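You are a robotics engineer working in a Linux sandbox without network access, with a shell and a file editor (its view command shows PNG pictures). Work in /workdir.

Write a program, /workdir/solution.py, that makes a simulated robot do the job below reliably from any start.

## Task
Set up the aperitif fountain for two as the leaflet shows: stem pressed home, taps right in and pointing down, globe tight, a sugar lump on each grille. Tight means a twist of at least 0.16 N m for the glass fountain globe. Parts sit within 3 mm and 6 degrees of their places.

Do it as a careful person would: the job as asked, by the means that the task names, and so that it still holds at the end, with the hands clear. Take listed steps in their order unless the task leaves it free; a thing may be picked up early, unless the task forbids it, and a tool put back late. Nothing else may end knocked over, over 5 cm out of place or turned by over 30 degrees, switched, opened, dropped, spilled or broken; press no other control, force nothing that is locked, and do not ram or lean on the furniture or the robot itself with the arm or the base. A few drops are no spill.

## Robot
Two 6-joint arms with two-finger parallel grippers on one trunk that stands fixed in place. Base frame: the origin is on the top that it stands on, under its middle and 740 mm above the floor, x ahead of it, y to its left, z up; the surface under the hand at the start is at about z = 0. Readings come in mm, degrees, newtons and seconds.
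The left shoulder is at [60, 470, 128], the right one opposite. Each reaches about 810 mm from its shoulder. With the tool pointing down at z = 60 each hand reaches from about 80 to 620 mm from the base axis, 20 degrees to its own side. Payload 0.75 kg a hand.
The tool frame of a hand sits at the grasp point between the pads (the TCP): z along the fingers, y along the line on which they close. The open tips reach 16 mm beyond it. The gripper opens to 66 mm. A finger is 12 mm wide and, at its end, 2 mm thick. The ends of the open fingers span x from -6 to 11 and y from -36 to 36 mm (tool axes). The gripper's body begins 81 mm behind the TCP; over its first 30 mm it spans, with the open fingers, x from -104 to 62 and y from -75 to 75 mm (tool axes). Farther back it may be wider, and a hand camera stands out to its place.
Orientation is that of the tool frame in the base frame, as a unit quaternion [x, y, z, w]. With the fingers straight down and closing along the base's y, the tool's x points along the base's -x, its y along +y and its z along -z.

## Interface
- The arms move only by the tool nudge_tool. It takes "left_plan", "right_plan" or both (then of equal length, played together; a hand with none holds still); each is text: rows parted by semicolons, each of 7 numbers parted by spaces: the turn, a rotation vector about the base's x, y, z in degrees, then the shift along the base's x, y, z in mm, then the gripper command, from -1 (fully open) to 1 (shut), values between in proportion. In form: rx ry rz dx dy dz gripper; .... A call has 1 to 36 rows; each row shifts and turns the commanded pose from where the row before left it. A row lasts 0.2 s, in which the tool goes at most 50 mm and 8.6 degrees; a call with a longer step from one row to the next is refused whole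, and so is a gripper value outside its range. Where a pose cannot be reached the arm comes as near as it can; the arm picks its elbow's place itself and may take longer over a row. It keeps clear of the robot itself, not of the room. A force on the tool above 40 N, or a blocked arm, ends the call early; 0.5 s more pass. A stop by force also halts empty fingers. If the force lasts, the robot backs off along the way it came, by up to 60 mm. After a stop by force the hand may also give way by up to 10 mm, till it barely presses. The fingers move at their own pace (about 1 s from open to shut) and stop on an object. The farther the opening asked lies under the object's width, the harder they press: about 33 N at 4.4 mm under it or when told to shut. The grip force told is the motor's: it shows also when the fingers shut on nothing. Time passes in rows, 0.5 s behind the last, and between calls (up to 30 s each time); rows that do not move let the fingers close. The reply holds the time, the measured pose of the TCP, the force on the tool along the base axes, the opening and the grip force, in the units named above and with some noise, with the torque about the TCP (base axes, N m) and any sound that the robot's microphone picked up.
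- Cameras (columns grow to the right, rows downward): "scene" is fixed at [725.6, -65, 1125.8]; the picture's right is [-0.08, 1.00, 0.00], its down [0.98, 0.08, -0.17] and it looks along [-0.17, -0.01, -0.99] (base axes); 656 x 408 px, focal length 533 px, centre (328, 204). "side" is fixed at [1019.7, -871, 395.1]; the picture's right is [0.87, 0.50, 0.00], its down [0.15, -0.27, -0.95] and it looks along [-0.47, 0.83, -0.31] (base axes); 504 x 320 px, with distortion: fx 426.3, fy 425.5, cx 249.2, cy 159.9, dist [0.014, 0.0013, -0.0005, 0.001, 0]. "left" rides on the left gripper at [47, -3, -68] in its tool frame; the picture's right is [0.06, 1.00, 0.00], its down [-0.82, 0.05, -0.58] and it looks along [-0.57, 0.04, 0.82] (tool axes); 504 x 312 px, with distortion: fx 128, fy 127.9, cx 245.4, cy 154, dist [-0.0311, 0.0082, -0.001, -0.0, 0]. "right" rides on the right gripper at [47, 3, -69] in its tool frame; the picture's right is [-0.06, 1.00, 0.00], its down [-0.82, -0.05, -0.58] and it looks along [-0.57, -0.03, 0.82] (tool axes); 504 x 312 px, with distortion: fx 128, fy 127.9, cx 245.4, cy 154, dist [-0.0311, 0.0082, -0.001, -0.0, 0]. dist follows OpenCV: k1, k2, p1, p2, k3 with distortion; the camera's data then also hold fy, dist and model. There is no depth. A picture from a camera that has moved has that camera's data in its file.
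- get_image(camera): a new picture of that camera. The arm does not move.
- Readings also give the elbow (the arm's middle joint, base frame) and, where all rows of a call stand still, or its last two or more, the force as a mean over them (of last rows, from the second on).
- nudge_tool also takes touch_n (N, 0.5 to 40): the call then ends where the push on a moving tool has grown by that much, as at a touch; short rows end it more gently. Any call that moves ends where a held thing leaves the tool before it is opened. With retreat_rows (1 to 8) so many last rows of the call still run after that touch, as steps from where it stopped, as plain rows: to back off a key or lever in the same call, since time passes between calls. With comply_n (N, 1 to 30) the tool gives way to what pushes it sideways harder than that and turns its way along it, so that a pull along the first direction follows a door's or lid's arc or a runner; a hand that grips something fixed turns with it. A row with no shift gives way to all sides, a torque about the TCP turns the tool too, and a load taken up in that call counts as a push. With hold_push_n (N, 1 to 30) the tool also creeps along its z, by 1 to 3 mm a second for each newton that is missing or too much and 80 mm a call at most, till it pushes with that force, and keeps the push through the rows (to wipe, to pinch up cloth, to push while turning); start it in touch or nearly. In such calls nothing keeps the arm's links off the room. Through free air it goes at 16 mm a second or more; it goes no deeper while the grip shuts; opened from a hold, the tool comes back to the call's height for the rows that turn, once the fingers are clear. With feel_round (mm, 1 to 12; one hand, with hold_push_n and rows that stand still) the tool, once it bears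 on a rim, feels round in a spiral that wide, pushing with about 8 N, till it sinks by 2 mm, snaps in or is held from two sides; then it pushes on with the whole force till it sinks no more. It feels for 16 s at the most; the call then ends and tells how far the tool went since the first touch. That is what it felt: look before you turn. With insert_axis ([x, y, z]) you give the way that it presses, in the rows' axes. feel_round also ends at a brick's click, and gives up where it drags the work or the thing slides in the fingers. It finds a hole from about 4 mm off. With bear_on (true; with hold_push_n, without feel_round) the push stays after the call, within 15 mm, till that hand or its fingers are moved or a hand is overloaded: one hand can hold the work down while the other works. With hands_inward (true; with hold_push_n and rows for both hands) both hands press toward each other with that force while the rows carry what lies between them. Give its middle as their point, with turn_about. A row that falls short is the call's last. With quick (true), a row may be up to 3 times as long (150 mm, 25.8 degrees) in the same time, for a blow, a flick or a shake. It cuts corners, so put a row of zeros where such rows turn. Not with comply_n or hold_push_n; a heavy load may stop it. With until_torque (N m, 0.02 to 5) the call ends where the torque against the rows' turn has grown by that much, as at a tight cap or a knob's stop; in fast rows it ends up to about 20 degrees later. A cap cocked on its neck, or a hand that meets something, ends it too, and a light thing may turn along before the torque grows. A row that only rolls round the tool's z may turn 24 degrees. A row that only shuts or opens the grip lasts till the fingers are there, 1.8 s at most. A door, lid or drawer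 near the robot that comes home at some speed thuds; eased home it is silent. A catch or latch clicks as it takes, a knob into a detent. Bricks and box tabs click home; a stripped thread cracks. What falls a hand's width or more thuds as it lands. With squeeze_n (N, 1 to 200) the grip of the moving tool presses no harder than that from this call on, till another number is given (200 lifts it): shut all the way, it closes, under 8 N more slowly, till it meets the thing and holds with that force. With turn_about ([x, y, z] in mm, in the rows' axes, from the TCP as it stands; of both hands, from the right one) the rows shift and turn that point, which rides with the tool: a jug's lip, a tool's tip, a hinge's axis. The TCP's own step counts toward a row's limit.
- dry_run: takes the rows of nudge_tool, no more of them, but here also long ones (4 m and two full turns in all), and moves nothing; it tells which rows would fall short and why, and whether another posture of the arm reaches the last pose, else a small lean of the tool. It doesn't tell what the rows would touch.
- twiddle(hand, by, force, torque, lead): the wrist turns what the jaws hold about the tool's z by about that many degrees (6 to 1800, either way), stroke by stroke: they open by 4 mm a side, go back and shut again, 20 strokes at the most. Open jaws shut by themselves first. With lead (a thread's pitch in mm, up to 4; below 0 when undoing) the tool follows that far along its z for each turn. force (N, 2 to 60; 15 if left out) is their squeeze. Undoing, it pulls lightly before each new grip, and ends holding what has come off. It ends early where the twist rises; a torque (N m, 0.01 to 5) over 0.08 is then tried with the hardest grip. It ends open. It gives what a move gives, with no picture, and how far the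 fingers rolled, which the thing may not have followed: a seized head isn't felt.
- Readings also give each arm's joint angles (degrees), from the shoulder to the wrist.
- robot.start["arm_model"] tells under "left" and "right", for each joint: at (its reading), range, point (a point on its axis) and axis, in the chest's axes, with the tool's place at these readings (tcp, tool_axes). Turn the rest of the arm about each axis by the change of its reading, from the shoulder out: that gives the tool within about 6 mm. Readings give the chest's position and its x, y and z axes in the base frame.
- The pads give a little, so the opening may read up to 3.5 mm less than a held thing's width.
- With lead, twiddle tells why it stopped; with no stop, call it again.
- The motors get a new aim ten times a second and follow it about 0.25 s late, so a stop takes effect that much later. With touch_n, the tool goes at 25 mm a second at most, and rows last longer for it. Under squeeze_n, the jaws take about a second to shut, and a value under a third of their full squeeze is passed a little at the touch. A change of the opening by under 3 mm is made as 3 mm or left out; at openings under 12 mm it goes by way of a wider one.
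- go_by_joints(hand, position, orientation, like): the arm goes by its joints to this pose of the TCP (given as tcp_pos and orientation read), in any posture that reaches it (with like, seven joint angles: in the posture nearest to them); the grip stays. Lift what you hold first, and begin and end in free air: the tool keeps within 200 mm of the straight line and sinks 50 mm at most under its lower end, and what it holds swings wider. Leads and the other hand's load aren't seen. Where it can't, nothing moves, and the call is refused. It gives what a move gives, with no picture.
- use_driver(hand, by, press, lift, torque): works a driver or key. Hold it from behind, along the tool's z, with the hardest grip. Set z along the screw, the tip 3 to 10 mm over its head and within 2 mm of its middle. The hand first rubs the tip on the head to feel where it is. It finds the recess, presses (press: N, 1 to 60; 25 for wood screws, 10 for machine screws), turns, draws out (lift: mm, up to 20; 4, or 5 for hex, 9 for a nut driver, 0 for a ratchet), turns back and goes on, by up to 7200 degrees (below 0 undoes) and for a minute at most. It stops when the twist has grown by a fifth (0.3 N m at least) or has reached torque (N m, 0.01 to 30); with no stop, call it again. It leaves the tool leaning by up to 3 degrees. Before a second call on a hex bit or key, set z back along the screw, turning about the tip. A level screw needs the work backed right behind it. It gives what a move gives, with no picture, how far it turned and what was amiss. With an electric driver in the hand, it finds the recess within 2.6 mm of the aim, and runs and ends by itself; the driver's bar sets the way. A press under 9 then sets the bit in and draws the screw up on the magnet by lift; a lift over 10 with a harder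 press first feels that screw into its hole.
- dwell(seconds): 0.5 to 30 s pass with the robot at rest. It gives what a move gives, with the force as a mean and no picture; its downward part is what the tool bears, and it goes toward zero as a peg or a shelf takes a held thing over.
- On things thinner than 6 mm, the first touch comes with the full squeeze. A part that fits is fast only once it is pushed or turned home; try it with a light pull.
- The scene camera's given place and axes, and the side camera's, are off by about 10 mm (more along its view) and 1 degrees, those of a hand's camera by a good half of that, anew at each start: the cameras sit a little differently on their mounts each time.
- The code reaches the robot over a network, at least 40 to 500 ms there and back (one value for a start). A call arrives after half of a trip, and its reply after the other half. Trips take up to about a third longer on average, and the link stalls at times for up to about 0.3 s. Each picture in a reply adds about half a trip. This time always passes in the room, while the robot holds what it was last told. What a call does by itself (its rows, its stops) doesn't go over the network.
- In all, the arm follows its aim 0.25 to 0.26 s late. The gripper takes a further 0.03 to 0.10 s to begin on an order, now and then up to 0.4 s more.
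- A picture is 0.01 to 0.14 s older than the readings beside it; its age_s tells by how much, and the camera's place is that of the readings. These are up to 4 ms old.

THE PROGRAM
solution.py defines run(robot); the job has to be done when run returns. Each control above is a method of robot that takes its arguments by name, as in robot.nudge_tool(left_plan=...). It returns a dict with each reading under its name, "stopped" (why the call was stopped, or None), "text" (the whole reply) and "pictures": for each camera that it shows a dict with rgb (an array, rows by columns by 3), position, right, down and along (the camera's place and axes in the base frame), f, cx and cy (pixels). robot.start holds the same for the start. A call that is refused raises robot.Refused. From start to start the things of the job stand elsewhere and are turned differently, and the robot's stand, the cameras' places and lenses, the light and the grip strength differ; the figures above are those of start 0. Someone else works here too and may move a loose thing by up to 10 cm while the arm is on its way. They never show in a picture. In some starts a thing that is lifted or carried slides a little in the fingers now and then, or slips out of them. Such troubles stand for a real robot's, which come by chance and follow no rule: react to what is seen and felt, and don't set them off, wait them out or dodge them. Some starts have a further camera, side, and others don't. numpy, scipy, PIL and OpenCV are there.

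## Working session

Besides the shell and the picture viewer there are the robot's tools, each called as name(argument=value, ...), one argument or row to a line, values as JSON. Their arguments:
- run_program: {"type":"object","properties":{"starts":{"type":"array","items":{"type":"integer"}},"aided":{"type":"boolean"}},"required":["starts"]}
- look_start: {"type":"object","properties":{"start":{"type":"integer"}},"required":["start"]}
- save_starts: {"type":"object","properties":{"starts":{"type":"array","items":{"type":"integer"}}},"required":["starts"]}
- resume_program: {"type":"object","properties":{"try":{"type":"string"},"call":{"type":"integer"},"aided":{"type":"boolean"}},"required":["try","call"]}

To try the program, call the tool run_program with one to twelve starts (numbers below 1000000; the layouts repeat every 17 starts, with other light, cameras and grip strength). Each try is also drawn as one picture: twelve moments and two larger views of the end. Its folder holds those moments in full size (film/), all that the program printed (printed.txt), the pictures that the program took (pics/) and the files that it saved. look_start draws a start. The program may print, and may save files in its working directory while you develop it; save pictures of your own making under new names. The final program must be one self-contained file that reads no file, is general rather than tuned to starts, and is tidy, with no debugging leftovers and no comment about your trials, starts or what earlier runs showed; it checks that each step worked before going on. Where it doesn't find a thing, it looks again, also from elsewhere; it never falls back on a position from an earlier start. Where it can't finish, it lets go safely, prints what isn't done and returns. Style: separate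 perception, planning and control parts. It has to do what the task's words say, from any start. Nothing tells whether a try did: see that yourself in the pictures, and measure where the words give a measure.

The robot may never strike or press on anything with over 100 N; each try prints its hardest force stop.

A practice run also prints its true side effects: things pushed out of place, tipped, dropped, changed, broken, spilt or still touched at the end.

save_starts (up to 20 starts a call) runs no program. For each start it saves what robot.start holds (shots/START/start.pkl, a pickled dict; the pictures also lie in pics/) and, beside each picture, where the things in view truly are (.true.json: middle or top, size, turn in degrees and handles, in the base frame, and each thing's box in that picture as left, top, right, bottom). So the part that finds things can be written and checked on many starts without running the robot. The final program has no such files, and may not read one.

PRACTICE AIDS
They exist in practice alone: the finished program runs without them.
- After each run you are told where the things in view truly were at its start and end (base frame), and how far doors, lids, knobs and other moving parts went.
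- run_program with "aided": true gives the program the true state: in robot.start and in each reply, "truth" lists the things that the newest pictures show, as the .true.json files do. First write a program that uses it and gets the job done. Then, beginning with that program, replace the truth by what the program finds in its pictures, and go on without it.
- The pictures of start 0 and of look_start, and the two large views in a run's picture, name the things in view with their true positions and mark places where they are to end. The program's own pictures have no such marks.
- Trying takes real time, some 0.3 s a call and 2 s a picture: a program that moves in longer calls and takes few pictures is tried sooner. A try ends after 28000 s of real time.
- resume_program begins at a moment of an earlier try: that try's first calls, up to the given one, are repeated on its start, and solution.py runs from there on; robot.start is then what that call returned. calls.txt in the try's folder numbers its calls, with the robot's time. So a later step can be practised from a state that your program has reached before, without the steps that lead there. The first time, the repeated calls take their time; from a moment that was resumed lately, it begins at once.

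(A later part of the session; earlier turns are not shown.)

```bash
cd /workdir && cat src/11_hand.py src/12_job.py
```

```text
# ======================================================================================
# Control
# ======================================================================================

class Trouble(Exception):
    """A step did not go as planned."""


class Hand:
    """Drives one arm and its gripper.

    Friction gives each joint some play: the command has to lead by a certain angle before the joint
    follows. That lead is known roughly for either direction and is learned from every free move.
    The joints are springs, so a further lead makes the hand push.
    """

    PARKED = np.array([0, -20, 100, 0, 90, 0.0])
    PLAY = np.array([0.18, 0.75, 0.48, 0.3, 0.3, 0.25])
    STIFFNESS = np.array([170, 270, 400, 62, 65, 10]) * RAD * 1000   # N mm for each degree

    def __init__(self, robot, room, side, pair):
        self.robot, self.room, self.side, self.pair = robot, room, side, pair
        self.tool = room.tools[side]
        self.linkage = self.tool.parent
        self.arm = self.linkage.arm
        self.command, self.command_sure = self.linkage.joints, False
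        self.opening = Tool.OPEN
        self.pinch = np.zeros(3)                        # the point between the pads at which it holds
        self.heard = ""
        self.learned = np.zeros((2, 6))
        self.weight = 0.0                               # of what it carries, in N
        self.push = np.zeros(3)                         # the force that it is to exert ...
        self.push_point = np.zeros(3)                   # ... at this point in the tool's axes
        self.reply = robot.start

    def levers(self, joints, point):
        """How a point in the tool's axes moves with each joint, in mm for a radian, as columns."""
        motions = self.arm.joint_twists(joints) / RAD
        return motions[:3] + np.cross(motions[3:].T, apply(self.arm.tcp(joints), point)).T

    def leads(self, joints):
        """The leads at which the joints begin to move down and up, as two rows."""
        forearm, wrist, tcp = (self.levers(joints, p)[2] / 1000 for p in (
            apply(inverse(self.arm.tcp(joints)), place(self.arm.links(joints)[2])), -Z * self.arm.tool, np.zeros(3)))
        sag = forearm * [0, 1.2, 0, 0, 0, 0] + wrist * [0, 1.3, 0.3, 0, 0, 0] + tcp * [0, 1.0, 0.6, 2.7, 1.0, 0]
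        play = self.PLAY + np.abs(sag) * [0, 0.3, 0.3, 0, 0, 0]
        load = self.push @ self.levers(joints, self.push_point) + self.weight * tcp * 1000
        return sag + load / self.STIFFNESS + np.outer([-1, 1], play) + self.learned

    def note(self, reply):
        """Takes in a reply. A stop makes the robot command both arms to where they are."""
        self.reply = reply
        self.heard += str(reply.get("heard", ""))
        self.room.read(reply)
        for hand in self.pair.values() if reply["stopped"] else ():
            hand.command, hand.command_sure = hand.linkage.joints, False
        return reply["stopped"]

    def command_directly(self, joints):
        """Lets the robot itself go to a posture, which also tells its exact command."""
        pose = self.arm.tcp(joints)
        if not self.note(self.robot.go_by_joints(
                hand=self.side, position=place(pose).tolist(), like=np.insert(joints, 2, 0).tolist(),
                orientation=Rotation.from_matrix(pose[:3, :3]).as_quat().tolist())):
            self.command, self.command_sure = joints, True

    def send(self, commands, **options):
        """Plays joint commands, one a row. Gives the reason if the robot stopped early."""
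        commands = np.vstack([self.command, commands])
        poses = self.arm.tcp(commands)
        far, turned = distance(poses[1:], poses[:-1])
        parts = 1 + np.maximum(far / 46, turned / 8).astype(int)
        commands = np.vstack([np.linspace(a, b, n + 1)[1:] for a, b, n in zip(commands, commands[1:], parts)])
        grip = 1 - 2 * self.opening / Tool.OPEN
        for first in range(0, len(commands), 36):
            poses = self.arm.tcp(np.vstack([self.command, commands[first:first + 36]]))
            rows = np.roll(difference(poses[1:], poses[:-1]), 3, 1)
            plan = "; ".join(" ".join(f"{value:.4f}" for value in (*row, grip)) for row in rows)
            if self.note(self.robot.nudge_tool(**{self.side + "_plan": plan}, **options)):
                return self.reply["stopped"]
            self.command = commands[first:first + 36][-1]
        return None

    def follow(self, path, speed, free=True, **options):
        """Moves the true joints along a path at that many mm a row, easing in and out."""
        start = self.linkage.joints
        path = np.vstack([start, np.asarray(path) - self.linkage.offsets])
        poses = self.arm.tcp(path)
        lengths = np.maximum(distance(poses[1:], poses[:-1])[0], norm(np.diff(path, axis=0) * [9, 9, 7, 5, 5, 4]))
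        marks = np.concatenate([[0], np.cumsum(lengths + 1e-6)])
        count = 1 + int(marks[-1] / speed + 0.7)
        paces = np.minimum(1, np.minimum(np.arange(count) + 1, count - np.arange(count)) / 2.5)
        targets = np.stack([np.interp(np.cumsum(paces) / paces.sum() * marks[-1], marks, q) for q in path.T], 1)
        down, up = self.leads(start)
        lean = np.clip((self.command - start - down) / np.maximum(up - down, 0.1), 0, 1)
        commands, run = [], np.zeros(6)
        for target, step in zip(targets, np.diff(np.vstack([start, targets]), axis=0)):
            lean = np.clip(lean + step / 0.06, 0, 1)
            run = np.where(run * step > 0, run + step, step)
            down, up = self.leads(target)
            commands.append(target + down + lean * (up - down))
        stopped = self.send(commands, **options)
        if free and not stopped:
            self._learn(run)
        return stopped

    def _learn(self, run):
        """Moves the leads of the direction in which each joint last ran toward the present ones."""
        joints = self.linkage.joints
        surplus = self.command - joints - self.leads(joints)
        for row, sense in enumerate((-1, 1)):
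            ran = (sense * run > 0.4) | (sense * surplus[row] > 0)
            self.learned[row] += np.where(ran, np.clip(surplus[row], -0.8, 0.8) * [0.5, 0.7, 0.45, 0.3, 0.3, 0.3], 0)
        middle, half = self.learned.mean(0), np.diff(self.learned, axis=0)[0] / 2
        self.learned = middle + np.outer([-1, 1], np.clip(half, -0.6 * self.PLAY, self.PLAY))

    def postures(self, poses):
        """The true joint angles that bring the true TCP to each of some poses in turn."""
        like = self.linkage.joints + self.linkage.offsets
        path = self.arm.nearest(inverse(self.linkage.stand) @ poses @ inverse(self.linkage.rest @ self.tool.local), like)
        if not np.abs(np.diff(np.vstack([like, path]), axis=0)).max() < 25:
            raise Trouble(f"the {self.side} hand cannot reach that far")
        return path

    def glide(self, goal, speed=12, **options):
        """Moves the TCP straight to a pose."""
        now = self.tool.pose()
        far, turned = distance(goal, now)
        shares = np.linspace(0, 1, 2 + int(far / 8 + turned / 3))[1:]
        return self.follow(self.postures(nudged(now, np.outer(shares, difference(goal, now)))), speed, **options)

    def travel(self, goal, speed=40):
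        """Goes round all that is in the way to a pose of the TCP, or to a posture."""
        space = Space(self.room, self.side)
        posture = goal if goal.ndim == 1 else space.postures(goal)
        path = None if np.isnan(posture[0]) else space.route(posture, max(self.tool.gap, self.opening))
        if path is None:
            raise Trouble(f"the {self.side} hand finds no way")
        if self.follow(path, speed) or f"{self.side} forearm leant" in self.reply["text"]:
            raise Trouble(f"the {self.side} arm met something on its way")
        if not self.command_sure and space.slack(posture, self.tool.gap, True) > 15:
            self.command_directly(self.command)

    def settle(self, goal, tolerance, point=np.zeros(3), weights=np.eye(3), tries=4):
        """Corrects the pose till a point in the tool's axes misses by less than the tolerance."""
        for _ in range(tries):
            if norm(weights @ (apply(goal, point) - apply(self.tool.pose(), point))) < tolerance:
                return
            if self.glide(goal, 6):
                raise Trouble(f"the {self.side} hand met something")

    def relax(self):
        """Stops pushing and stays where it is."""
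        self.push = np.zeros(3)
        easy = self.linkage.joints + self.leads(self.linkage.joints).mean(0)
        self.send([(self.command + easy) / 2, easy])

    def set_jaws(self, opening, squeeze=200):
        self.opening = opening
        self.send([self.command], squeeze_n=squeeze)
        for _ in range(3):
            if opening < 1 and self.reply[self.side + "_gripper_force"] > 1 or abs(self.tool.gap - opening) < 2.5:
                break
            self.send([self.command] * 2)


class Worker:
    """The two hands and their cameras at work on single parts."""

    PECKS = [np.zeros(3), *circle(1.4, 5)[[0, 2, 4, 1, 3]], *circle(2.8, 8)[[0, 3, 6, 1, 4, 7, 2, 5]]]

    def __init__(self, robot):
        self.robot = robot
        self.room = Room(robot.start)
        self.hands = {}
        self.hands.update((side, Hand(robot, self.room, side, self.hands)) for side in SIDES)

    def photograph(self, camera):
        data = self.robot.get_image(camera=camera)["pictures"][camera]
        self.room.read_camera(camera, data)
        return Picture(camera, data)

    def look(self, camera, bodies=None):
        picture = self.photograph(camera)
        self.room.see(picture, bodies)
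        return picture

    def park(self, side):
        hand = self.hands[side]
        if np.abs(hand.linkage.joints - Hand.PARKED).max() > 10:
            hand.travel(Hand.PARKED + hand.linkage.offsets)

    def view(self, side, point, reach, earlier=(), **options):
        """Brings a hand's camera to see a point; gives its line of sight."""
        posture, line = plan_view(self.room, side, point, reach, earlier, **options)
        if posture is None:
            raise Trouble(f"the {side} camera finds no place to look from")
        self.hands[side].travel(posture)
        return line

    def inspect(self, part):
        """Finds out from close by how a part lies."""
        side, kind = SIDES[int(part.middle()[1] < 0)], part.kind
        spot = part.middle()
        spot[2] = self.room.ground(spot)
        part.known = False
        self.room.clutter.append((Balls(spot[None], np.array([min(2 * kind.shape.radius, 110)])), np.eye(4)))
        views, lines = [], []
        try:
            for _ in range(2):
                lines.append(self.view(side, part.middle(), 80 + 1.1 * kind.shape.radius, lines))
                views.append((self.look(side), self.room.blockers(side)))
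        finally:
            self.room.clutter.pop()
        pose, _, match, _ = search_pose(kind, spot, views)
        if match < kind.least_match:
            raise Trouble(f"the {kind.name} is not where it was")
        part.reset(None, pose, [1.5] * 3 + [3] * 3, shift(apply(pose, kind.shape.middle)))
        part.known = part.inspected = True
        self.room.see(views[-1][0], [part])

    def take(self, part, transfer):
        """Shuts the hand on a part, which then goes with it."""
        hand, fit = self.hands[transfer.side], FITS[part.kind]
        part.local = part.local @ transfer.alike

        def behind(back):
            return part.pose() @ transfer.grip @ shift(-back * Z)

        hand.opening = opening_for(transfer.width)
        hand.travel(behind(BACK_OFF))
        part.loosen([0.7] * 3 + [1] * 3, shift(part.middle()))
        self.look(hand.side)
        if not part.seen():
            raise Trouble(f"the {part.kind.name} is not where it was")
        hand.glide(behind(18))
        hand.settle(behind(18), 1.5, transfer.middle, (np.diag([1, 1, 0.3]) @ inverse(behind(0))[:3, :3]))
        hand.glide(behind(0), 6)
        hand.settle(behind(0), 1.6, transfer.middle, tries=2)
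        hand.set_jaws(0, fit.squeeze)
        if abs(hand.tool.gap + 1.5 - transfer.width) > 4.5:
            hand.set_jaws(opening_for(transfer.width))
            hand.glide(behind(BACK_OFF))
            raise Trouble(f"the fingers did not shut on the {part.kind.name} as planned")
        pinch = hand.tool.pose() @ shift(transfer.middle)
        slip = difference(inverse(pinch) @ behind(0) @ shift(transfer.middle), np.eye(4)) * [1, 0, 1, 0, 1, 0]
        part.reset(hand.tool, pinch @ nudged(np.eye(4), slip) @ shift(-transfer.middle) @ inverse(transfer.grip),
                   [1.2, 0.4, 1.2, 2, 4, 2], pinch)
        hand.pinch = transfer.middle
        return hand

    def check_hold(self, hand, part):
        """Sees how a part lies in the fingers, where it may have slid."""
        if hand.tool.gap < 3:
            raise Trouble(f"the {part.kind.name} slipped out of the fingers")
        part.loosen([1, 0.1, 1, 0.5, 2, 0.5], hand.tool.pose() @ shift(hand.pinch))
        self.look(hand.side)

    def lift(self, hand, part):
        hand.weight = FITS[part.kind].weight
        hand.glide(shift(45 * Z) @ hand.tool.pose(), 14, free=False)
        self.check_hold(hand, part)

    def height(self, part, seat):
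        """How far a part still has to go into its seat."""
        fit = FITS[part.kind]
        return (apply(inverse(seat.pose()) @ part.pose(), fit.tip) - fit.tip) @ fit.way

    def held_at(self, part, seat, height, aside=0):
        """The TCP that holds a part at some height before its seat."""
        return seat.pose() @ shift(FITS[part.kind].way * height + aside) @ inverse(part.local)

    def line_up(self, hand, part, seat, height, aside=0, tolerance=0.6):
        fit = FITS[part.kind]
        weights = (np.eye(3) - 0.75 * np.outer(fit.way, fit.way)) @ inverse(seat.pose())[:3, :3]
        hand.settle(self.held_at(part, seat, height, aside), tolerance, apply(part.local, fit.tip), weights, 5)

    def bring(self, hand, part, seat):
        """Holds a part before its seat, with the other hand's camera watching from aside."""
        fit = FITS[part.kind]
        hand.travel(self.held_at(part, seat, fit.depth + HOVER), 30)
        self.check_hold(hand, part)
        mouth = apply(seat.pose(), fit.tip + fit.way * (fit.depth + 3))
        own = mouth - place(self.room.cameras[hand.side].pose())
        self.view(OTHER[hand.side], mouth, 125, [own, seat.pose()[:3, :3] @ fit.way], keep_off=30, but=part)
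        self.look(OTHER[hand.side])
        self.line_up(hand, part, seat, fit.depth + 6, tolerance=1.5)
        self.check_hold(hand, part)
        self.look(OTHER[hand.side])

    def advance(self, hand, part, seat, aside):
        """Moves a part toward its seat, pushing harder where it sticks, till it snaps in or goes no farther."""
        fit = FITS[part.kind]
        hand.push_point, hand.heard = apply(part.local, fit.tip), ""
        lead, force, gap = 3.0, 0.0, hand.tool.gap
        for _ in range(30):
            before, inward = self.height(part, seat), -seat.pose()[:3, :3] @ fit.way
            inside = before < fit.depth - 3.5
            hand.push = force * inward
            goal = shift(lead * inward) @ hand.tool.pose() if inside else self.held_at(part, seat, before - lead, aside)
            if hand.glide(goal, 3, free=False) or abs(hand.tool.gap - gap) > 2:
                raise Trouble(f"the {part.kind.name} came loose in the fingers")
            limit = fit.force if inside else fit.probe
            if hand.heard or self.height(part, seat) < -5:
                break
            if before - self.height(part, seat) < 0.7:
                if lead < 5:
                    lead = 5.0
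                elif force < limit:
                    force = min(force + max(3, limit / 6), limit)
                else:
                    break
        hand.relax()

    def insert(self, hand, part, seat):
        fit = FITS[part.kind]
        across = frame(np.zeros(3), fit.way, Y)
        for peck in self.PECKS:
            aside = apply(across, peck)
            self.line_up(hand, part, seat, fit.depth + 3, aside)
            self.advance(hand, part, seat, aside)
            if self.height(part, seat) < fit.depth - 3.5:
                return
            hand.glide(self.held_at(part, seat, fit.depth + 4), 4, free=False)
            self.check_hold(hand, part)
            self.look(OTHER[hand.side])
        raise Trouble(f"the {part.kind.name} does not go in")

    def let_go(self, hand, part, host):
        hand.weight = 0
        hand.relax()
        part.reset(host, part.pose(), [1] * 3 + [2] * 3, shift(part.middle()))
        hand.set_jaws(opening_for(hand.tool.gap + 1, False))

    def back_off(self, hand):
        hand.glide(hand.tool.pose() @ shift(-BACK_OFF * Z), 8, free=False)

    def drag(self, plinth, transfer):
        """Slides the plinth over the table by its socket."""
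        hand = self.take(plinth, transfer)
        goal, force = transfer.goal @ transfer.grip, 8
        hand.push_point = hand.pinch
        for _ in range(8):
            rest = (place(goal) - place(hand.tool.pose())) * [1, 1, 0]
            if norm(rest) < 10:
                break
            hand.push = force * unit(rest)
            before = hand.tool.pose()
            hand.glide(shift(unit(rest) * min(norm(rest), 40)) @ frame(place(before), goal[:3, 2], goal[:3, 0]), 8, free=False)
            force = min(force + 4 * (distance(hand.tool.pose(), before)[0] < 0.7 * min(norm(rest), 40)), 24)
        hand.relax()
        hand.set_jaws(opening_for(transfer.width))
        flat = frame(place(plinth.pose()) * [1, 1, 0], Z, transfer.goal[:3, 0])
        plinth.reset(None, flat, [4, 4, 0.3, 0.1, 0.1, 4])
        self.look(hand.side)
        self.back_off(hand)
        self.look(hand.side)

    def stroke(self, hand, globe, seat, sweep, **options):
        """Turns the held globe clockwise about its stud."""
        shares = np.linspace(0, 1, 1 + sweep // 3)[1:]
        start = self.held_at(globe, seat, self.height(globe, seat))
        axis = seat.pose()
        return hand.follow(hand.postures(turn_about(place(axis), axis[:3, 2], -sweep * shares) @ start), 18, free=False, **options)
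```

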